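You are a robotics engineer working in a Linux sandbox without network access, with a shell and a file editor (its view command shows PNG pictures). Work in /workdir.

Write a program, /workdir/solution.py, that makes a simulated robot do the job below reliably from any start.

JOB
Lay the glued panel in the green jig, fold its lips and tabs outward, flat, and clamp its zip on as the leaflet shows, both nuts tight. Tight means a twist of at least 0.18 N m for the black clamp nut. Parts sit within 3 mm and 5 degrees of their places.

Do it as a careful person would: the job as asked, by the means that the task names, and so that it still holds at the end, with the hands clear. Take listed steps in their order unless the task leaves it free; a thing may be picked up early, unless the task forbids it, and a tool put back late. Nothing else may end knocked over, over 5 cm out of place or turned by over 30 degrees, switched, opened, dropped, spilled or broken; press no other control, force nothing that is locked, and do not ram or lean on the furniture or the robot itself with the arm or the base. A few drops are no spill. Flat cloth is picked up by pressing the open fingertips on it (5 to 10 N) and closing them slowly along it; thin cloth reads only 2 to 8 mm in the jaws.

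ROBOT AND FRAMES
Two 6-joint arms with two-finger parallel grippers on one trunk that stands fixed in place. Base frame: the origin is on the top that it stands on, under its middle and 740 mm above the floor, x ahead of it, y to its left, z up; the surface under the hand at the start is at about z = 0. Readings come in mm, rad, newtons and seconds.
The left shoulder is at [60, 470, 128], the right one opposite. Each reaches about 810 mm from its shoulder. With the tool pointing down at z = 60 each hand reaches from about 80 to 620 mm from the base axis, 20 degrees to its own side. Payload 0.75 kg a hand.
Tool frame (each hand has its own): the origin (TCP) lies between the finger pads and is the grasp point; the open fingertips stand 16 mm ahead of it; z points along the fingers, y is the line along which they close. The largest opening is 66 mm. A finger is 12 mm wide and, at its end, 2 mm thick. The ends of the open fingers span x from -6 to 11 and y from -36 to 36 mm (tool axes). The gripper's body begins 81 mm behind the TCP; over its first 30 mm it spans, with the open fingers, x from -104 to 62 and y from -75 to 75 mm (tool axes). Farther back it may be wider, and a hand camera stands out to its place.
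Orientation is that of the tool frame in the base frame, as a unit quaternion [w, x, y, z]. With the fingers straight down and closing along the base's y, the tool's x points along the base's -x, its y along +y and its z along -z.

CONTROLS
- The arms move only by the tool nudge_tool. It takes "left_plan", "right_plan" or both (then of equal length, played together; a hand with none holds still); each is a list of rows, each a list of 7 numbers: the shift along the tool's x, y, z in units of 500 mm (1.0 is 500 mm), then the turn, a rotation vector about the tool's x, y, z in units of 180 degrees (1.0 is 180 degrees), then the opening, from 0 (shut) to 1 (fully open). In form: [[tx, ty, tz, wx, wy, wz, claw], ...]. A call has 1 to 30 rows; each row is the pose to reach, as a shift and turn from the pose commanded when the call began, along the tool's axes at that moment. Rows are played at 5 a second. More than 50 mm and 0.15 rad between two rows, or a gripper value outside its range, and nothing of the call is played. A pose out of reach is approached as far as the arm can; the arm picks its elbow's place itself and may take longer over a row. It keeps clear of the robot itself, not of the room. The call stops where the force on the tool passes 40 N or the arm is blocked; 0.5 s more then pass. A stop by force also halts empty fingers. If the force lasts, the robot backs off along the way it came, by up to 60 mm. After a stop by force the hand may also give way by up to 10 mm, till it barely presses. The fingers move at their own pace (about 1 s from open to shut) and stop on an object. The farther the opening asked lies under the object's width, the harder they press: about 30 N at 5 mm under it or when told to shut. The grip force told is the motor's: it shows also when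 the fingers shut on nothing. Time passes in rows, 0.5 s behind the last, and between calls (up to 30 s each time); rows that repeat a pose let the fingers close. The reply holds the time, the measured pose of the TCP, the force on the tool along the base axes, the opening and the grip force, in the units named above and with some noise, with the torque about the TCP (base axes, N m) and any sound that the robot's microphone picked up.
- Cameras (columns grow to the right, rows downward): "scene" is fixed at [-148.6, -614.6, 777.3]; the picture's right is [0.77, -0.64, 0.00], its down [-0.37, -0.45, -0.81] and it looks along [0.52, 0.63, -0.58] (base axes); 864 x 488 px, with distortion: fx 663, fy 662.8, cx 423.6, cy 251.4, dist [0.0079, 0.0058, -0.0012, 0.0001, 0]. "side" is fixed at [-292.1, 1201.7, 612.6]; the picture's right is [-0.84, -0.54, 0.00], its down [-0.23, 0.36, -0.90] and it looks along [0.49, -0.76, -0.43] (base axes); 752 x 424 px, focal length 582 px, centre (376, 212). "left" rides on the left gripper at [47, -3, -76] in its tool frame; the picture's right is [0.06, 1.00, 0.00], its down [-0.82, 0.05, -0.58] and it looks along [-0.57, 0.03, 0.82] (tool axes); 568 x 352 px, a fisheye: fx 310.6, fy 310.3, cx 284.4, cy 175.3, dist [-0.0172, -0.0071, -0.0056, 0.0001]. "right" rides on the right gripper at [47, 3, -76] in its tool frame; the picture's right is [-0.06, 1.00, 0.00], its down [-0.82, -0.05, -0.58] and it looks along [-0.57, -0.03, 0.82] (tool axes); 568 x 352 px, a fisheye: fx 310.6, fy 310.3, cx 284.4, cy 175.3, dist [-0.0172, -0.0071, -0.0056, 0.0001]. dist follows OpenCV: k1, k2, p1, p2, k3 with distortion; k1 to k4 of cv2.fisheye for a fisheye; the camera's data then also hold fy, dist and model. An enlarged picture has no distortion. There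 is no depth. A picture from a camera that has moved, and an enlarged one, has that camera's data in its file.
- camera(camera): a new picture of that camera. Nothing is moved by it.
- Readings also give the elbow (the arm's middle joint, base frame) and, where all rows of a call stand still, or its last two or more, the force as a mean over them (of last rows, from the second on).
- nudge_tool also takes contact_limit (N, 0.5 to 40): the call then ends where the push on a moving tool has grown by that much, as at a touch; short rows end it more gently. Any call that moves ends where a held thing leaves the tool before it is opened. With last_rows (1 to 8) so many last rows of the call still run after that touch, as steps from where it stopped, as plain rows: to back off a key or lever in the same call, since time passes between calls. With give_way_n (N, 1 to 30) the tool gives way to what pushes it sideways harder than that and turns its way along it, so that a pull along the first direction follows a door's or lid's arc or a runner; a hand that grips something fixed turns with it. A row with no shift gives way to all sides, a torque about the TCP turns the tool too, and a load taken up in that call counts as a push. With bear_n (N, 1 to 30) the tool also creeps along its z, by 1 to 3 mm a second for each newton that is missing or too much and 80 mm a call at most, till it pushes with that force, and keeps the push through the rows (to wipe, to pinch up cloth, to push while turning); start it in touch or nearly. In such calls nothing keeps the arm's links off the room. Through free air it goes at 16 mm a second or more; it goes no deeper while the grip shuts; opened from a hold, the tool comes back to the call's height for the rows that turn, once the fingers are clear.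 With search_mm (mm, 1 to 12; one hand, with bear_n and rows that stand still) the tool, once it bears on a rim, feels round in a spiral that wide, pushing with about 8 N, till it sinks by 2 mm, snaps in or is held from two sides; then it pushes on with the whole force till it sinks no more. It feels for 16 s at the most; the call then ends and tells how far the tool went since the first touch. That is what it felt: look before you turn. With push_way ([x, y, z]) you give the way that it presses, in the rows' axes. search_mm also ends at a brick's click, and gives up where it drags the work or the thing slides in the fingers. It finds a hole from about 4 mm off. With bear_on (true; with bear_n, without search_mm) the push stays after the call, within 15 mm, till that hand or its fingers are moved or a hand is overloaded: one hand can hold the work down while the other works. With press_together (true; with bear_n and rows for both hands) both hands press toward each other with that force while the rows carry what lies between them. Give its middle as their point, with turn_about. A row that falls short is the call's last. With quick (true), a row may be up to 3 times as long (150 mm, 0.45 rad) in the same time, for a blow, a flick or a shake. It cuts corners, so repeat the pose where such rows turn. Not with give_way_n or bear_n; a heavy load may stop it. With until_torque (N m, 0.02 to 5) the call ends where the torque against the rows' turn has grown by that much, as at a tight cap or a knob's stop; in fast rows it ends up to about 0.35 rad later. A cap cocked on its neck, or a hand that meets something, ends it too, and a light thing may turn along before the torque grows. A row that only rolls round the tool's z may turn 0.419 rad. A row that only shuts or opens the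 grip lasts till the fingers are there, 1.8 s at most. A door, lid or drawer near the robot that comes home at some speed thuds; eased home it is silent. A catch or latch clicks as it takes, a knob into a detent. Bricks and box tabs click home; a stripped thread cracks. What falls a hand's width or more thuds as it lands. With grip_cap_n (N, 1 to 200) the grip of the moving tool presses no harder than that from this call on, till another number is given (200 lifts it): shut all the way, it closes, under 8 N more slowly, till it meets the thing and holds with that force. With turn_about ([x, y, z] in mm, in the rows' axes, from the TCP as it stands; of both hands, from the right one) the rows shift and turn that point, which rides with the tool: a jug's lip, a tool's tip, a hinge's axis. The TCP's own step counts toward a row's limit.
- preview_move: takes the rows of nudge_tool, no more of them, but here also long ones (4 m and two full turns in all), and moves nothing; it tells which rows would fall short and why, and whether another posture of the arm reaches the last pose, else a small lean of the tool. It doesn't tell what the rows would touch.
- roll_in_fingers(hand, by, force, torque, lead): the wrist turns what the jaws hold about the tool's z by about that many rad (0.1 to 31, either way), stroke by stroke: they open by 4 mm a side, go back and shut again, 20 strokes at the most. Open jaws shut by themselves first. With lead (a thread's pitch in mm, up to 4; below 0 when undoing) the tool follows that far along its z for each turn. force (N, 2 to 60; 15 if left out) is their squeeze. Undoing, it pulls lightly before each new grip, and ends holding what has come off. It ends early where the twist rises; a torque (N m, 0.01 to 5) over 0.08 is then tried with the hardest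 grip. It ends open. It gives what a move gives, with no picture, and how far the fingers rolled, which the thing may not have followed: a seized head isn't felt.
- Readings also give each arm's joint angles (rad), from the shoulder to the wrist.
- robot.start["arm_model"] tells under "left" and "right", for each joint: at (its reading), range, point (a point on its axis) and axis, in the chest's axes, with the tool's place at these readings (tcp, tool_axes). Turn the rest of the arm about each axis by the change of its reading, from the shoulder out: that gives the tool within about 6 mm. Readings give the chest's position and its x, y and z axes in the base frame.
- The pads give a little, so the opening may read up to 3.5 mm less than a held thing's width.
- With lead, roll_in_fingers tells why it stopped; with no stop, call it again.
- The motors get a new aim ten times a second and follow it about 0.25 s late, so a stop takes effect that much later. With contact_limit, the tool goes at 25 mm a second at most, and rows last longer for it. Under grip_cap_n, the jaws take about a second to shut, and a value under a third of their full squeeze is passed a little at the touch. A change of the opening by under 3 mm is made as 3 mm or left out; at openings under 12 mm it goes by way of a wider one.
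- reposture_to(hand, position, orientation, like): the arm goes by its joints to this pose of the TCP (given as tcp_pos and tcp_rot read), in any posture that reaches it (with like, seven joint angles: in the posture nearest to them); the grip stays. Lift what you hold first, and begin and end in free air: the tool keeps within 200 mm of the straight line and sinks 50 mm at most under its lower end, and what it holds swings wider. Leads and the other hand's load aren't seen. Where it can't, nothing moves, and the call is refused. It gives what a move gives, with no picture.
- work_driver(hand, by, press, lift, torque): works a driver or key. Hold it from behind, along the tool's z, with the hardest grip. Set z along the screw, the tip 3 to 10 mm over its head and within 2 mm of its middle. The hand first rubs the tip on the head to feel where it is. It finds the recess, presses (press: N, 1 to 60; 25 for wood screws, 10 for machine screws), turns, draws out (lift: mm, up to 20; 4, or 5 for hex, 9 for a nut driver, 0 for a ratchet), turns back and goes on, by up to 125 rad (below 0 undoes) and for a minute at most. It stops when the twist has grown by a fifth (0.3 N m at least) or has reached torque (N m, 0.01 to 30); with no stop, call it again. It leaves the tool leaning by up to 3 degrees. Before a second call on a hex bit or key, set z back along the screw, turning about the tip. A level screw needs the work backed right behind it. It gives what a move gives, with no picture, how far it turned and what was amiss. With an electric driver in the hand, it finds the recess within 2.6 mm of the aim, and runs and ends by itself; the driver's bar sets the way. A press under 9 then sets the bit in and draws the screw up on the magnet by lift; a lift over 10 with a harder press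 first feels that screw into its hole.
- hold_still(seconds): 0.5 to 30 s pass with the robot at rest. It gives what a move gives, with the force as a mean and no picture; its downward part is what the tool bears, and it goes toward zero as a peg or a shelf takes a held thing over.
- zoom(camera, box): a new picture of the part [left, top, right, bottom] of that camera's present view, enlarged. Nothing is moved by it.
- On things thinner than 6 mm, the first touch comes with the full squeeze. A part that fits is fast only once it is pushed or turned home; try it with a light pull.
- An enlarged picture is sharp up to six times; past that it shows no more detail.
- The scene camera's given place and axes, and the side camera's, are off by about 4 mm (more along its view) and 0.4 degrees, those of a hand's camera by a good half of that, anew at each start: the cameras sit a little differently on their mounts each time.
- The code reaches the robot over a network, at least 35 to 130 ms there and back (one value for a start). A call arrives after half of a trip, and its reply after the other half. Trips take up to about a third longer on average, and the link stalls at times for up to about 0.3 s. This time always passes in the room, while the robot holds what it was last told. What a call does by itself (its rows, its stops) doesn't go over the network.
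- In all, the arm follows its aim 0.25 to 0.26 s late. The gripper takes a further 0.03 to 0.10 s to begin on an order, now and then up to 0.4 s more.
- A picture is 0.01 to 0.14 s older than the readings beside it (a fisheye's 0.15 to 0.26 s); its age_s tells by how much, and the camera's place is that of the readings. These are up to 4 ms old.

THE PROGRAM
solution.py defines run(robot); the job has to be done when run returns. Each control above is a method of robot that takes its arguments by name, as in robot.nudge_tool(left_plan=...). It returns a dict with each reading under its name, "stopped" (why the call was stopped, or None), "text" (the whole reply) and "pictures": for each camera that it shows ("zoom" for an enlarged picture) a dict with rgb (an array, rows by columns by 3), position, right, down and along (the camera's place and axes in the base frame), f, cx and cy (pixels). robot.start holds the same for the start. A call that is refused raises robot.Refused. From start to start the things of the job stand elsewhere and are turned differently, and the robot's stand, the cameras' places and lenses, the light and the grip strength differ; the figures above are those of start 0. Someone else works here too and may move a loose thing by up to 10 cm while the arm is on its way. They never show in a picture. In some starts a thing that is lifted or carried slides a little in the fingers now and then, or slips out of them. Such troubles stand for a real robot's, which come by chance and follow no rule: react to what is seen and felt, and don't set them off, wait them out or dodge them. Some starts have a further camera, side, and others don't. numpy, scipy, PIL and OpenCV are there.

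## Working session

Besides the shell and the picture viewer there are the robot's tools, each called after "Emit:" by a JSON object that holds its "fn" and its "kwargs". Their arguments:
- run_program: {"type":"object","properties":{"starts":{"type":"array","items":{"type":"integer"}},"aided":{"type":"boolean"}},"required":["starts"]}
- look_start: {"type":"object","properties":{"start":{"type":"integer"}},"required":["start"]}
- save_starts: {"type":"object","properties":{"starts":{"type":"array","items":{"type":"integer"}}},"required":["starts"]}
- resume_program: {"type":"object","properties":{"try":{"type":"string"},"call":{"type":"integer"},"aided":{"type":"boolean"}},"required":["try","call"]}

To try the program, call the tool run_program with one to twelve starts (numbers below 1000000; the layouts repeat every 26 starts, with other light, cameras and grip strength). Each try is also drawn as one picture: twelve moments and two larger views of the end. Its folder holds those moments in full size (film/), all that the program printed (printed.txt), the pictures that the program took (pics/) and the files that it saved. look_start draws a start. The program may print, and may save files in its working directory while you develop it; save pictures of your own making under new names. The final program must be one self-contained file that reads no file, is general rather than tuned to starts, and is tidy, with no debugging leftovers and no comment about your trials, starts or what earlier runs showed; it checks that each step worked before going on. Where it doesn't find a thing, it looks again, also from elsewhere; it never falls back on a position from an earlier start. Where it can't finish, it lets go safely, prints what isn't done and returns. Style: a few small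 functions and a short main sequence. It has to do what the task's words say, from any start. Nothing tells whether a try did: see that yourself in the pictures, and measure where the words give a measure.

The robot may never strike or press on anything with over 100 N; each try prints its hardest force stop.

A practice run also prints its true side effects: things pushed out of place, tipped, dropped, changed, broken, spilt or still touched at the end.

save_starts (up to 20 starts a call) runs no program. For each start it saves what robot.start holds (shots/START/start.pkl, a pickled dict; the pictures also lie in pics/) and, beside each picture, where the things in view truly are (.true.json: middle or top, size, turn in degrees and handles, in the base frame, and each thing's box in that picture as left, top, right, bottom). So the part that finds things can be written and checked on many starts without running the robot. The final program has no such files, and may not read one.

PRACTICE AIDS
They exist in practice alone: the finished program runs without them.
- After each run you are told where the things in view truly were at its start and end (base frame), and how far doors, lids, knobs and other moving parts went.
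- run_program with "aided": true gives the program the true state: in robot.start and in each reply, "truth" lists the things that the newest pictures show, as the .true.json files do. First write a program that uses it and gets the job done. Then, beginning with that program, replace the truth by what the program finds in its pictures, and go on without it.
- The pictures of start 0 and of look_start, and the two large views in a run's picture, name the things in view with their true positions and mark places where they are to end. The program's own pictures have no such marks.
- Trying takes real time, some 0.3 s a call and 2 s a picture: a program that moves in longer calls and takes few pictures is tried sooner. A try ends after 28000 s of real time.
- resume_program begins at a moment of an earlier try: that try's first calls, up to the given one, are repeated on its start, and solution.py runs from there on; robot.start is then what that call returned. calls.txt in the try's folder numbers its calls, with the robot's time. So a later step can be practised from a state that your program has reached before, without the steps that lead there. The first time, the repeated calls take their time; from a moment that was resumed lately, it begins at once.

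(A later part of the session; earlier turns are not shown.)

Emit:
{"fn": "run_program", "kwargs": {"starts": [51,77,234,235,236,237,239,242,244,247], "aided": true}}

```text
start 51: the program ran to its end; ended at 395 s after 217 calls; force stops 0; side effects: none; picture: runs/078_start51/film.png
truly, at the start (base frame, mm): glued purse panel middle [313.0, 466.0, 15.0], turned -87.0 degrees; black zip middle [277.0, -52.0, 17.0], turned 15.0 degrees; white stiffener frame middle [294.0, -116.0, 15.0], turned 15.0 degrees; red press pad middle [426.0, 180.0, 17.0], turned -89.0 degrees; press bar middle [490.0, 181.0, 18.0], turned -89.0 degrees; black clamp nut middle [568.0, 437.0, 8.0], turned -151.0 degrees; black clamp nut middle [490.0, 482.0, 8.0], turned -9.0 degrees; letter r type middle [388.0, -461.0, 20.0], turned 90.0 degrees; letter m type middle [442.0, -483.0, 20.0], turned -90.0 degrees; letter e type middle [388.0, -417.0, 20.0], turned -90.0 degrees; letter t type middle [442.0, -439.0, 20.0], turned -90.0 degrees; type board middle [415.0, -505.0, 5.0], turned -90.0 degrees; leaflet middle [609.0, -505.0, 133.0], turned -90.0 degrees; slotted plate middle [370.0, -315.0, 17.0], turned 0.0 degrees; plate rest middle [370.0, -315.0, 7.0], turned -90.0 degrees; lower window lip middle [337.0, 467.0, 19.0], turned to 68.0 degrees (shut 0.0, open 110.0)
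truly, at the end (base frame, mm): glued purse panel middle [306.0, 165.0, 21.0], turned -90.0 degrees; black zip middle [335.0, 165.0, 25.0], turned -90.0 degrees; white stiffener frame middle [335.0, 165.0, 24.0], turned -90.0 degrees; red press pad middle [426.0, 180.0, 17.0], turned -89.0 degrees; press bar middle [490.0, 181.0, 18.0], turned -89.0 degrees; black clamp nut middle [568.0, 437.0, 8.0], turned -151.0 degrees; black clamp nut middle [490.0, 482.0, 8.0], turned -9.0 degrees; panel rest middle [313.0, 466.0, 7.0], turned -87.0 degrees; letter r type middle [388.0, -461.0, 20.0], turned 90.0 degrees; letter e type middle [388.0, -417.0, 20.0], turned -90.0 degrees; type board middle [415.0, -505.0, 5.0], turned -90.0 degrees; letter m type middle [442.0, -483.0, 20.0], turned -90.0 degrees; letter t type middle [442.0, -439.0, 20.0], turned -90.0 degrees; slotted plate middle [370.0, -315.0, 17.0], turned 0.0 degrees; plate rest middle [370.0, -315.0, 7.0], turned -90.0 degrees; leaflet middle [609.0, -505.0, 133.0], turned -90.0 degrees
truly, parts that move: lower window lip turns from 0 (shut) to 110 (open) degrees: 68 at the start, -0 to 68 on the way, -0 at the end; upper window lip turns from 0 (shut) to 110 (open) degrees: 68 at the start, -0 to 68 on the way, -0 at the end; second end tab turns from 0 (shut) to 110 (open) degrees: 68 at the start, -0 to 68 on the way, -0 at the end; first end tab turns from 0 (shut) to 110 (open) degrees: 68 at the start, -0 to 68 on the way, -0 at the end

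start 77: the program ran to its end; ended at 450 s after 232 calls; force stops 0; side effects: none; picture: runs/078_start77/film.png
truly, at the start (base frame, mm): glued purse panel middle [313.0, 466.0, 15.0], turned -87.0 degrees; black zip middle [277.0, -52.0, 17.0], turned 15.0 degrees; white stiffener frame middle [294.0, -116.0, 15.0], turned 15.0 degrees; red press pad middle [426.0, 180.0, 17.0], turned -89.0 degrees; press bar middle [490.0, 181.0, 18.0], turned -89.0 degrees; black clamp nut middle [568.0, 437.0, 8.0], turned -151.0 degrees; black clamp nut middle [490.0, 482.0, 8.0], turned -9.0 degrees; letter r type middle [388.0, -461.0, 20.0], turned 90.0 degrees; letter m type middle [442.0, -483.0, 20.0], turned -90.0 degrees; letter e type middle [388.0, -417.0, 20.0], turned -90.0 degrees; letter t type middle [442.0, -439.0, 20.0], turned -90.0 degrees; type board middle [415.0, -505.0, 5.0], turned -90.0 degrees; leaflet middle [609.0, -505.0, 133.0], turned -90.0 degrees; slotted plate middle [370.0, -315.0, 17.0], turned 0.0 degrees; plate rest middle [370.0, -315.0, 7.0], turned -90.0 degrees; lower window lip middle [337.0, 467.0, 19.0], turned to 68.0 degrees (shut 0.0, open 110.0)
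truly, at the end (base frame, mm): glued purse panel middle [305.0, 164.0, 21.0], turned -90.0 degrees; black zip middle [336.0, 165.0, 25.0], turned -90.0 degrees; white stiffener frame middle [336.0, 166.0, 24.0], turned -90.0 degrees; red press pad middle [426.0, 180.0, 17.0], turned -89.0 degrees; press bar middle [490.0, 181.0, 18.0], turned -89.0 degrees; black clamp nut middle [568.0, 437.0, 8.0], turned -151.0 degrees; black clamp nut middle [490.0, 482.0, 8.0], turned -9.0 degrees; panel rest middle [313.0, 466.0, 7.0], turned -87.0 degrees; letter r type middle [388.0, -461.0, 20.0], turned 90.0 degrees; letter e type middle [388.0, -417.0, 20.0], turned -90.0 degrees; type board middle [415.0, -505.0, 5.0], turned -90.0 degrees; letter m type middle [442.0, -483.0, 20.0], turned -90.0 degrees; letter t type middle [442.0, -439.0, 20.0], turned -90.0 degrees; slotted plate middle [370.0, -315.0, 17.0], turned 0.0 degrees; plate rest middle [370.0, -315.0, 7.0], turned -90.0 degrees; leaflet middle [609.0, -505.0, 133.0], turned -90.0 degrees
truly, parts that move: lower window lip turns from 0 (shut) to 110 (open) degrees: 68 at the start, -0 to 68 on the way, -0 at the end; upper window lip turns from 0 (shut) to 110 (open) degrees: 68 at the start, -0 to 68 on the way, -0 at the end; second end tab turns from 0 (shut) to 110 (open) degrees: 68 at the start, -0 to 68 on the way, -0 at the end; first end tab turns from 0 (shut) to 110 (open) degrees: 68 at the start, -0 to 68 on the way, -0 at the end

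start 234: the program ran to its end; ended at 460 s after 232 calls; force stops 0; side effects: none; picture: runs/078_start234/film.png
truly, at the start (base frame, mm): glued purse panel middle [341.0, 488.0, 15.0], turned -89.0 degrees; black zip middle [383.0, -82.0, 17.0], turned -19.0 degrees; white stiffener frame middle [362.0, -144.0, 15.0], turned -19.0 degrees; red press pad middle [438.0, 169.0, 17.0], turned -92.0 degrees; press bar middle [502.0, 168.0, 18.0], turned -92.0 degrees; black clamp nut middle [187.0, 311.0, 8.0], turned 86.0 degrees; black clamp nut middle [575.0, 447.0, 8.0], turned 150.0 degrees; letter r type middle [388.0, -461.0, 20.0], turned 90.0 degrees; letter m type middle [442.0, -483.0, 20.0], turned -90.0 degrees; letter e type middle [388.0, -417.0, 20.0], turned -90.0 degrees; letter t type middle [442.0, -439.0, 20.0], turned -90.0 degrees; type board middle [415.0, -505.0, 5.0], turned -90.0 degrees; leaflet middle [609.0, -505.0, 133.0], turned -90.0 degrees; slotted plate middle [370.0, -315.0, 17.0], turned 0.0 degrees; plate rest middle [370.0, -315.0, 7.0], turned -90.0 degrees; lower window lip middle [365.0, 489.0, 19.0], turned to 68.0 degrees (shut 0.0, open 110.0)
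truly, at the end (base frame, mm): glued purse panel middle [306.0, 164.0, 21.0], turned -90.0 degrees; black zip middle [336.0, 166.0, 25.0], turned -90.0 degrees; white stiffener frame middle [336.0, 165.0, 24.0], turned -90.0 degrees; red press pad middle [438.0, 169.0, 17.0], turned -92.0 degrees; press bar middle [502.0, 168.0, 18.0], turned -92.0 degrees; black clamp nut middle [187.0, 311.0, 8.0], turned 86.0 degrees; black clamp nut middle [575.0, 447.0, 8.0], turned 150.0 degrees; letter r type middle [388.0, -461.0, 20.0], turned 90.0 degrees; panel rest middle [341.0, 488.0, 7.0], turned -89.0 degrees; letter e type middle [388.0, -417.0, 20.0], turned -90.0 degrees; type board middle [415.0, -505.0, 5.0], turned -90.0 degrees; letter m type middle [442.0, -483.0, 20.0], turned -90.0 degrees; letter t type middle [442.0, -439.0, 20.0], turned -90.0 degrees; slotted plate middle [370.0, -315.0, 17.0], turned 0.0 degrees; plate rest middle [370.0, -315.0, 7.0], turned -90.0 degrees; leaflet middle [609.0, -505.0, 133.0], turned -90.0 degrees
truly, parts that move: lower window lip turns from 0 (shut) to 110 (open) degrees: 68 at the start, -0 to 68 on the way, -0 at the end; upper window lip turns from 0 (shut) to 110 (open) degrees: 68 at the start, -0 to 68 on the way, -0 at the end; second end tab turns from 0 (shut) to 110 (open) degrees: 68 at the start, -0 to 68 on the way, -0 at the end; first end tab turns from 0 (shut) to 110 (open) degrees: 68 at the start, -0 to 68 on the way, -0 at the end

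start 235: the program ran to its end; ended at 1056 s after 545 calls; force stops 0; side effects: none; picture: runs/078_start235/film.png
truly, at the start (base frame, mm): glued purse panel middle [335.0, 416.0, 15.0], turned -88.0 degrees; black zip middle [317.0, -147.0, 17.0], turned 34.0 degrees; white stiffener frame middle [354.0, -202.0, 15.0], turned 34.0 degrees; red press pad middle [439.0, 149.0, 17.0], turned -91.0 degrees; press bar middle [503.0, 148.0, 18.0], turned -91.0 degrees; black clamp nut middle [133.0, 341.0, 8.0], turned 90.0 degrees; black clamp nut middle [582.0, 373.0, 8.0], turned -56.0 degrees; letter e type middle [388.0, -467.0, 20.0], turned -90.0 degrees; letter r type middle [388.0, -511.0, 20.0], turned 90.0 degrees; letter t type middle [442.0, -489.0, 20.0], turned -90.0 degrees; letter m type middle [442.0, -533.0, 20.0], turned -90.0 degrees; slotted plate middle [370.0, -365.0, 17.0], turned 0.0 degrees; type board middle [415.0, -555.0, 5.0], turned -90.0 degrees; plate rest middle [370.0, -365.0, 7.0], turned -90.0 degrees; leaflet middle [609.0, -555.0, 133.0], turned -90.0 degrees; lower window lip middle [359.0, 416.0, 19.0], turned to 68.0 degrees (shut 0.0, open 110.0)
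truly, at the end (base frame, mm): glued purse panel middle [305.0, 114.0, 21.0], turned -90.0 degrees; black zip middle [303.0, -93.0, 3.0], turned 14.0 degrees; white stiffener frame middle [358.0, -209.0, 15.0], turned 31.0 degrees; red press pad middle [439.0, 149.0, 17.0], turned -91.0 degrees; press bar middle [503.0, 148.0, 18.0], turned -91.0 degrees; black clamp nut middle [133.0, 341.0, 8.0], turned 90.0 degrees; black clamp nut middle [582.0, 373.0, 8.0], turned -56.0 degrees; letter e type middle [388.0, -467.0, 20.0], turned -90.0 degrees; letter r type middle [388.0, -511.0, 20.0], turned 90.0 degrees; panel rest middle [335.0, 416.0, 7.0], turned -88.0 degrees; slotted plate middle [370.0, -365.0, 17.0], turned 0.0 degrees; plate rest middle [370.0, -365.0, 7.0], turned -90.0 degrees; letter t type middle [442.0, -489.0, 20.0], turned -90.0 degrees; letter m type middle [442.0, -533.0, 20.0], turned -90.0 degrees; type board middle [415.0, -555.0, 5.0], turned -90.0 degrees; first end tab middle [336.0, 201.0, 22.0], turned to -0.0 degrees (shut 0.0, open 110.0)
truly, parts that move: lower window lip turns from 0 (shut) to 110 (open) degrees: 68 at the start, -0 to 68 on the way, -0 at the end; upper window lip turns from 0 (shut) to 110 (open) degrees: 68 at the start, -0 to 68 on the way, -0 at the end; second end tab turns from 0 (shut) to 110 (open) degrees: 68 at the start, -0 to 68 on the way, -0 at the end; first end tab turns from 0 (shut) to 110 (open) degrees: 68 at the start, -0 to 68 on the way, -0 at the end
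NOT DONE lay the zip

start 236: the program ran to its end; ended at 802 s after 367 calls; force stops 0; side effects: none; picture: runs/078_start236/film.png
truly, at the start (base frame, mm): glued purse panel middle [298.0, 412.0, 15.0], turned -76.0 degrees; black zip middle [300.0, -128.0, 17.0], turned -7.0 degrees; white stiffener frame middle [292.0, -194.0, 15.0], turned -7.0 degrees; red press pad middle [438.0, 115.0, 17.0], turned -90.0 degrees; press bar middle [502.0, 115.0, 18.0], turned -90.0 degrees; black clamp nut middle [482.0, 475.0, 8.0], turned 19.0 degrees; black clamp nut middle [471.0, 389.0, 8.0], turned 16.0 degrees; zip rest middle [296.0, -161.0, 7.0], turned -97.0 degrees; bar rest middle [470.0, 115.0, 7.0], turned -90.0 degrees; lower window lip middle [321.0, 418.0, 19.0], turned to 68.0 degrees (shut 0.0, open 110.0); upper window lip middle [334.0, 421.0, 19.0], turned to 68.0 degrees (shut 0.0, open 110.0); panel rest middle [298.0, 412.0, 7.0], turned -76.0 degrees; first end tab middle [306.0, 503.0, 18.0], turned to 68.0 degrees (shut 0.0, open 110.0); leaflet middle [633.0, 70.0, 133.0], turned -90.0 degrees; slotted plate middle [370.0, -365.0, 17.0], turned 0.0 degrees; plate rest middle [370.0, -365.0, 7.0], turned -90.0 degrees
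truly, at the end (base frame, mm): glued purse panel middle [304.0, 114.0, 21.0], turned -90.0 degrees; black zip middle [336.0, 114.0, 25.0], turned -90.0 degrees; white stiffener frame middle [306.0, -12.0, 30.0], turned -65.0 degrees; red press pad middle [438.0, 115.0, 17.0], turned -90.0 degrees; press bar middle [502.0, 115.0, 18.0], turned -90.0 degrees; black clamp nut middle [482.0, 475.0, 8.0], turned 19.0 degrees; black clamp nut middle [471.0, 389.0, 8.0], turned 16.0 degrees; panel rest middle [298.0, 412.0, 7.0], turned -76.0 degrees; letter e type middle [388.0, -467.0, 20.0], turned -90.0 degrees; letter r type middle [388.0, -511.0, 20.0], turned 90.0 degrees; slotted plate middle [370.0, -365.0, 17.0], turned 0.0 degrees; plate rest middle [370.0, -365.0, 7.0], turned -90.0 degrees; letter t type middle [442.0, -489.0, 20.0], turned -90.0 degrees; letter m type middle [442.0, -533.0, 20.0], turned -90.0 degrees; type board middle [415.0, -555.0, 5.0], turned -90.0 degrees; leaflet middle [609.0, -555.0, 133.0], turned -90.0 degrees
truly, parts that move: lower window lip turns from 0 (shut) to 110 (open) degrees: 68 at the start, -0 to 68 on the way, -0 at the end; upper window lip turns from 0 (shut) to 110 (open) degrees: 68 at the start, -0 to 68 on the way, -0 at the end; first end tab turns from 0 (shut) to 110 (open) degrees: 68 at the start, -0 to 68 on the way, -0 at the end; second end tab turns from 0 (shut) to 110 (open) degrees: 68 at the start, -0 to 68 on the way, -0 at the end
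NOT DONE lay the frame

start 237: the program ran to its end; ended at 572 s after 265 calls; force stops 0; side effects: none; picture: runs/078_start237/film.png
truly, at the start (base frame, mm): glued purse panel middle [319.0, 402.0, 15.0], turned -91.0 degrees; black zip middle [223.0, -78.0, 17.0], turned -23.0 degrees; white stiffener frame middle [197.0, -139.0, 15.0], turned -23.0 degrees; red press pad middle [428.0, 98.0, 17.0], turned -91.0 degrees; press bar middle [492.0, 97.0, 18.0], turned -91.0 degrees; black clamp nut middle [426.0, 416.0, 8.0], turned 67.0 degrees; black clamp nut middle [444.0, 296.0, 8.0], turned 142.0 degrees; zip rest middle [210.0, -108.0, 7.0], turned -113.0 degrees; bar rest middle [460.0, 98.0, 7.0], turned -91.0 degrees; lower window lip middle [343.0, 402.0, 19.0], turned to 68.0 degrees (shut 0.0, open 110.0); upper window lip middle [357.0, 401.0, 19.0], turned to 68.0 degrees (shut 0.0, open 110.0); panel rest middle [319.0, 402.0, 7.0], turned -91.0 degrees; first end tab middle [351.0, 487.0, 18.0], turned to 68.0 degrees (shut 0.0, open 110.0); leaflet middle [634.0, 149.0, 133.0], turned -88.0 degrees; slotted plate middle [370.0, -365.0, 17.0], turned 0.0 degrees; plate rest middle [370.0, -365.0, 7.0], turned -90.0 degrees
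truly, at the end (base frame, mm): glued purse panel middle [305.0, 116.0, 21.0], turned -90.0 degrees; black zip middle [232.0, -54.0, 14.0], turned -23.0 degrees; white stiffener frame middle [197.0, -139.0, 15.0], turned -23.0 degrees; red press pad middle [428.0, 98.0, 17.0], turned -91.0 degrees; press bar middle [492.0, 97.0, 18.0], turned -91.0 degrees; black clamp nut middle [426.0, 416.0, 8.0], turned 67.0 degrees; black clamp nut middle [444.0, 296.0, 8.0], turned 142.0 degrees; letter r type middle [388.0, -511.0, 20.0], turned 90.0 degrees; letter e type middle [388.0, -467.0, 20.0], turned -90.0 degrees; slotted plate middle [370.0, -365.0, 17.0], turned 0.0 degrees; letter t type middle [442.0, -489.0, 20.0], turned -90.0 degrees; type board middle [415.0, -555.0, 5.0], turned -90.0 degrees; letter m type middle [442.0, -533.0, 20.0], turned -90.0 degrees; plate rest middle [370.0, -365.0, 7.0], turned -90.0 degrees; panel rest middle [319.0, 402.0, 7.0], turned -91.0 degrees; leaflet middle [609.0, -555.0, 133.0], turned -90.0 degrees
truly, parts that move: lower window lip turns from 0 (shut) to 110 (open) degrees: 68 at the start, -0 to 68 on the way, -0 at the end; upper window lip turns from 0 (shut) to 110 (open) degrees: 68 at the start, -0 to 68 on the way, -0 at the end; first end tab turns from 0 (shut) to 110 (open) degrees: 68 at the start, -0 to 68 on the way, -0 at the end; second end tab turns from 0 (shut) to 110 (open) degrees: 68 at the start, -0 to 68 on the way, -0 at the end
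NOT DONE lay the zip

start 239: the program ran to its end; ended at 437 s after 237 calls; force stops 0; side effects: none; picture: runs/078_start239/film.png
truly, at the start (base frame, mm): glued purse panel middle [342.0, 429.0, 15.0], turned -94.0 degrees; black zip middle [313.0, -144.0, 17.0], turned 21.0 degrees; white stiffener frame middle [336.0, -205.0, 15.0], turned 21.0 degrees; red press pad middle [438.0, 115.0, 17.0], turned -90.0 degrees; press bar middle [502.0, 115.0, 18.0], turned -90.0 degrees; black clamp nut middle [460.0, 392.0, 8.0], turned -108.0 degrees; black clamp nut middle [464.0, 472.0, 8.0], turned 59.0 degrees; zip rest middle [324.0, -174.0, 7.0], turned -69.0 degrees; lower window lip middle [366.0, 428.0, 19.0], turned to 68.0 degrees (shut 0.0, open 110.0); upper window lip middle [379.0, 427.0, 19.0], turned to 68.0 degrees (shut 0.0, open 110.0); panel rest middle [342.0, 429.0, 7.0], turned -94.0 degrees; bar rest middle [470.0, 115.0, 7.0], turned -90.0 degrees; first end tab middle [378.0, 513.0, 18.0], turned to 68.0 degrees (shut 0.0, open 110.0); leaflet middle [642.0, 99.0, 133.0], turned -91.0 degrees; slotted plate middle [370.0, -365.0, 17.0], turned 0.0 degrees; plate rest middle [370.0, -365.0, 7.0], turned -90.0 degrees
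truly, at the end (base frame, mm): glued purse panel middle [305.0, 115.0, 21.0], turned -90.0 degrees; black zip middle [336.0, 114.0, 25.0], turned -90.0 degrees; white stiffener frame middle [335.0, 114.0, 24.0], turned -90.0 degrees; red press pad middle [438.0, 115.0, 17.0], turned -90.0 degrees; press bar middle [502.0, 115.0, 18.0], turned -90.0 degrees; black clamp nut middle [460.0, 392.0, 8.0], turned -108.0 degrees; black clamp nut middle [464.0, 472.0, 8.0], turned 59.0 degrees; letter e type middle [388.0, -467.0, 20.0], turned -90.0 degrees; panel rest middle [342.0, 429.0, 7.0], turned -94.0 degrees; letter r type middle [388.0, -511.0, 20.0], turned 90.0 degrees; slotted plate middle [370.0, -365.0, 17.0], turned 0.0 degrees; plate rest middle [370.0, -365.0, 7.0], turned -90.0 degrees; letter t type middle [442.0, -489.0, 20.0], turned -90.0 degrees; letter m type middle [442.0, -533.0, 20.0], turned -90.0 degrees; type board middle [415.0, -555.0, 5.0], turned -90.0 degrees; leaflet middle [609.0, -555.0, 133.0], turned -90.0 degrees
truly, parts that move: lower window lip turns from 0 (shut) to 110 (open) degrees: 68 at the start, -0 to 68 on the way, -0 at the end; upper window lip turns from 0 (shut) to 110 (open) degrees: 68 at the start, -0 to 68 on the way, -0 at the end; first end tab turns from 0 (shut) to 110 (open) degrees: 68 at the start, -0 to 68 on the way, -0 at the end; second end tab turns from 0 (shut) to 110 (open) degrees: 68 at the start, -0 to 68 on the way, -0 at the end

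start 242: the program ran to its end; ended at 414 s after 209 calls; force stops 0; side effects: none; picture: runs/078_start242/film.png
truly, at the start (base frame, mm): glued purse panel middle [287.0, 515.0, 15.0], turned -101.0 degrees; black zip middle [397.0, -34.0, 17.0], turned -19.0 degrees; white stiffener frame middle [375.0, -96.0, 15.0], turned -19.0 degrees; red press pad middle [438.0, 215.0, 17.0], turned -90.0 degrees; press bar middle [502.0, 215.0, 18.0], turned -90.0 degrees; black clamp nut middle [479.0, 526.0, 8.0], turned 110.0 degrees; black clamp nut middle [248.0, 236.0, 8.0], turned -157.0 degrees; letter m type middle [442.0, -433.0, 20.0], turned -90.0 degrees; letter r type middle [388.0, -411.0, 20.0], turned 90.0 degrees; type board middle [415.0, -455.0, 5.0], turned -90.0 degrees; letter t type middle [442.0, -389.0, 20.0], turned -90.0 degrees; letter e type middle [388.0, -367.0, 20.0], turned -90.0 degrees; leaflet middle [609.0, -455.0, 133.0], turned -90.0 degrees; lower window lip middle [311.0, 511.0, 19.0], turned to 68.0 degrees (shut 0.0, open 110.0); upper window lip middle [324.0, 508.0, 19.0], turned to 68.0 degrees (shut 0.0, open 110.0); slotted plate middle [370.0, -265.0, 17.0], turned 0.0 degrees
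truly, at the end (base frame, mm): glued purse panel middle [305.0, 214.0, 21.0], turned -90.0 degrees; black zip middle [335.0, 215.0, 25.0], turned -90.0 degrees; white stiffener frame middle [336.0, 214.0, 24.0], turned 90.0 degrees; red press pad middle [438.0, 215.0, 17.0], turned -90.0 degrees; press bar middle [502.0, 215.0, 18.0], turned -90.0 degrees; black clamp nut middle [479.0, 526.0, 8.0], turned 110.0 degrees; black clamp nut middle [248.0, 236.0, 8.0], turned -157.0 degrees; panel rest middle [287.0, 515.0, 7.0], turned -101.0 degrees; letter r type middle [388.0, -411.0, 20.0], turned 90.0 degrees; letter e type middle [388.0, -367.0, 20.0], turned -90.0 degrees; type board middle [415.0, -455.0, 5.0], turned -90.0 degrees; letter m type middle [442.0, -433.0, 20.0], turned -90.0 degrees; letter t type middle [442.0, -389.0, 20.0], turned -90.0 degrees; slotted plate middle [370.0, -265.0, 17.0], turned 0.0 degrees; plate rest middle [370.0, -265.0, 7.0], turned -90.0 degrees; lower window lip middle [328.0, 214.0, 22.0], turned to -0.0 degrees (shut 0.0, open 110.0)
truly, parts that move: lower window lip turns from 0 (shut) to 110 (open) degrees: 68 at the start, -0 to 68 on the way, -0 at the end; upper window lip turns from 0 (shut) to 110 (open) degrees: 68 at the start, -0 to 68 on the way, -0 at the end; second end tab turns from 0 (shut) to 110 (open) degrees: 68 at the start, -0 to 68 on the way, -0 at the end; first end tab turns from 0 (shut) to 110 (open) degrees: 68 at the start, -0 to 68 on the way, -0 at the end

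start 244: the program ran to its end; ended at 390 s after 208 calls; force stops 0; side effects: none; picture: runs/078_start244/film.png
truly, at the start (base frame, mm): glued purse panel middle [299.0, 475.0, 15.0], turned -82.0 degrees; black zip middle [196.0, -60.0, 17.0], turned -9.0 degrees; white stiffener frame middle [185.0, -125.0, 15.0], turned -9.0 degrees; red press pad middle [376.0, 145.0, 17.0], turned -90.0 degrees; press bar middle [440.0, 145.0, 18.0], turned -90.0 degrees; black clamp nut middle [177.0, 357.0, 8.0], turned 15.0 degrees; black clamp nut middle [497.0, 444.0, 8.0], turned 108.0 degrees; letter m type middle [392.0, -483.0, 20.0], turned -90.0 degrees; letter t type middle [392.0, -439.0, 20.0], turned -90.0 degrees; letter r type middle [338.0, -461.0, 20.0], turned 90.0 degrees; leaflet middle [559.0, -505.0, 133.0], turned -90.0 degrees; letter e type middle [338.0, -417.0, 20.0], turned -90.0 degrees; type board middle [365.0, -505.0, 5.0], turned -90.0 degrees; slotted plate middle [320.0, -315.0, 17.0], turned 0.0 degrees; plate rest middle [320.0, -315.0, 7.0], turned -90.0 degrees; lower window lip middle [322.0, 479.0, 19.0], turned to 68.0 degrees (shut 0.0, open 110.0)
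truly, at the end (base frame, mm): glued purse panel middle [256.0, 164.0, 21.0], turned -90.0 degrees; black zip middle [286.0, 165.0, 25.0], turned -90.0 degrees; white stiffener frame middle [285.0, 164.0, 24.0], turned -90.0 degrees; red press pad middle [376.0, 145.0, 17.0], turned -90.0 degrees; press bar middle [440.0, 145.0, 18.0], turned -90.0 degrees; black clamp nut middle [177.0, 357.0, 8.0], turned 15.0 degrees; black clamp nut middle [497.0, 444.0, 8.0], turned 108.0 degrees; letter r type middle [338.0, -461.0, 20.0], turned 90.0 degrees; panel rest middle [299.0, 475.0, 7.0], turned -82.0 degrees; letter e type middle [338.0, -417.0, 20.0], turned -90.0 degrees; letter m type middle [392.0, -483.0, 20.0], turned -90.0 degrees; letter t type middle [392.0, -439.0, 20.0], turned -90.0 degrees; type board middle [365.0, -505.0, 5.0], turned -90.0 degrees; slotted plate middle [320.0, -315.0, 17.0], turned 0.0 degrees; plate rest middle [320.0, -315.0, 7.0], turned -90.0 degrees; leaflet middle [559.0, -505.0, 133.0], turned -90.0 degrees
truly, parts that move: lower window lip turns from 0 (shut) to 110 (open) degrees: 68 at the start, -0 to 68 on the way, -0 at the end; upper window lip turns from 0 (shut) to 110 (open) degrees: 68 at the start, -0 to 68 on the way, -0 at the end; second end tab turns from 0 (shut) to 110 (open) degrees: 68 at the start, -0 to 68 on the way, -0 at the end; first end tab turns from 0 (shut) to 110 (open) degrees: 68 at the start, -0 to 68 on the way, -0 at the end

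start 247: the program ran to its end; ended at 1225 s after 600 calls; force stops 0; side effects: none; picture: runs/078_start247/film.png
truly, at the start (base frame, mm): glued purse panel middle [262.0, 396.0, 15.0], turned -81.0 degrees; black zip middle [360.0, -141.0, 17.0], turned -4.0 degrees; white stiffener frame middle [355.0, -207.0, 15.0], turned -4.0 degrees; red press pad middle [436.0, 108.0, 17.0], turned -91.0 degrees; press bar middle [500.0, 107.0, 18.0], turned -91.0 degrees; black clamp nut middle [382.0, 466.0, 8.0], turned -14.0 degrees; black clamp nut middle [451.0, 340.0, 8.0], turned 118.0 degrees; zip rest middle [358.0, -174.0, 7.0], turned -94.0 degrees; bar rest middle [468.0, 107.0, 7.0], turned -91.0 degrees; second end tab middle [306.0, 315.0, 18.0], turned to 68.0 degrees (shut 0.0, open 110.0); upper window lip middle [299.0, 401.0, 19.0], turned to 68.0 degrees (shut 0.0, open 110.0); lower window lip middle [286.0, 399.0, 19.0], turned to 68.0 degrees (shut 0.0, open 110.0); panel rest middle [262.0, 396.0, 7.0], turned -81.0 degrees; leaflet middle [638.0, 122.0, 133.0], turned -88.0 degrees; slotted plate middle [370.0, -365.0, 17.0], turned 0.0 degrees; plate rest middle [370.0, -365.0, 7.0], turned -90.0 degrees
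truly, at the end (base frame, mm): glued purse panel middle [305.0, 115.0, 21.0], turned -90.0 degrees; black zip middle [356.0, -88.0, 3.0], turned -14.0 degrees; white stiffener frame middle [355.0, -210.0, 15.0], turned -5.0 degrees; red press pad middle [436.0, 108.0, 17.0], turned -91.0 degrees; press bar middle [500.0, 107.0, 18.0], turned -91.0 degrees; black clamp nut middle [382.0, 466.0, 8.0], turned -14.0 degrees; black clamp nut middle [451.0, 340.0, 8.0], turned 118.0 degrees; letter e type middle [388.0, -467.0, 20.0], turned -90.0 degrees; panel rest middle [262.0, 396.0, 7.0], turned -81.0 degrees; letter r type middle [388.0, -511.0, 20.0], turned 90.0 degrees; slotted plate middle [370.0, -365.0, 17.0], turned 0.0 degrees; letter t type middle [442.0, -489.0, 20.0], turned -90.0 degrees; plate rest middle [370.0, -365.0, 7.0], turned -90.0 degrees; letter m type middle [442.0, -533.0, 20.0], turned -90.0 degrees; type board middle [415.0, -555.0, 5.0], turned -90.0 degrees; leaflet middle [609.0, -555.0, 133.0], turned -90.0 degrees
truly, parts that move: second end tab turns from 0 (shut) to 110 (open) degrees: 68 at the start, -0 to 68 on the way, 0 at the end; upper window lip turns from 0 (shut) to 110 (open) degrees: 68 at the start, -0 to 68 on the way, -0 at the end; lower window lip turns from 0 (shut) to 110 (open) degrees: 68 at the start, -0 to 68 on the way, -0 at the end; first end tab turns from 0 (shut) to 110 (open) degrees: 68 at the start, -0 to 68 on the way, -0 at the end
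NOT DONE lay the zip
```

```bash
cd /workdir && ls && wc -l src/*.py && cat e15.py && cat mk.sh final.sh
```

```text
bak
bias.py
cal0.pkl
cal3.pkl
cal4.pkl
cams006.pkl
cm.py
dev.py
dev_util.py
e1.py
e10.py
e11.py
e12.py
e13.py
e14.py
e15.py
e2.py
e3.py
e4.py
e5.py
e6.py
e7.py
e8.py
e9.py
final.sh
fm.py
fs.py
geo.py
ib.py
jb.py
lay.pkl
lg.sh
lib0.py
lp.py
m1.py
m2.py
m3.py
m4.py
m5.py
m6.py
m7.py
m8.py
m_cal.py
m_col.py
m_fing.py
m_fr.py
m_fr2.py
m_fr3.py
m_jig.py
m_kin.py
m_kin2.py
m_moved.py
m_parts.py
m_parts2.py
m_parts3.py
m_reach.py
m_scene.py
m_set.py
m_shape.py
m_sl.py
m_tip.py
m_tip2.py
m_tip3.py
m_zip.py
mk.sh
mv.py
ns.py
nutset.py
off.py
off2.py
pics
plan.py
plan2.py
replay28.py
rk.py
rk2.py
rs.py
rt.py
runs
shots
solution.py
src
start0
sub.py
t1.py
t2.py
t3.py
t3b.py
t4.py
t5.py
t6.py
t7.py
tb.sh
tipcal.pkl
tl.sh
tr.py
tr2.py
v
x_common.py
  105 src/a_base.py
  105 src/b_models.py
  317 src/c_vision.py
  256 src/d_arm.py
  215 src/e_find.py
  296 src/f_job.py
  159 src/g_nuts.py
   37 src/h_main.py
 1490 total
# stress test: each part is let fall once somewhere on its way
DROP={'zip','frame'}; LAST=5
_line_up=line_up; DROPPED=set(); RNG=None
def line_up(bench, arm, thing, how, at):
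    global RNG
    if RNG is None: RNG=np.random.default_rng(int(np.asarray(ROBOT.first['pictures']['scene']['rgb']).sum())%100000)
    if thing not in DROPPED and thing.name in DROP:
        DROPPED.add(thing); real=ROBOT.nudge_tool
        def hack(**kw):
            del ROBOT.nudge_tool
            plan=kw[arm.name+'_plan']; n=len(plan); k=int(RNG.integers(3,max(4,min(13,n-2)))); plan=plan[:k+3]
            for row in plan[k:]: row[6]=(how.width+(5 if thing.model is PANEL else 14))/66
            r=real(**{arm.name+'_plan':plan}); r=dict(r); r['stopped']=f'TEST DROP {k}/{n}'
            return r
        ROBOT.nudge_tool=hack
    return _line_up(bench, arm, thing, how, at)
#!/bin/bash
# usage: mk.sh exp.py  -> solution.py = src/* + dev.py + exp
cd /workdir; cat src/*.py dev.py "$@" > solution.py; python3 -c "import ast;ast.parse(open('solution.py').read())"
#!/bin/bash
cd /workdir; cat src/*.py | grep -v '#DEV$' > solution.py; python3 -c "import ast;ast.parse(open('solution.py').read())"; wc solution.py
```

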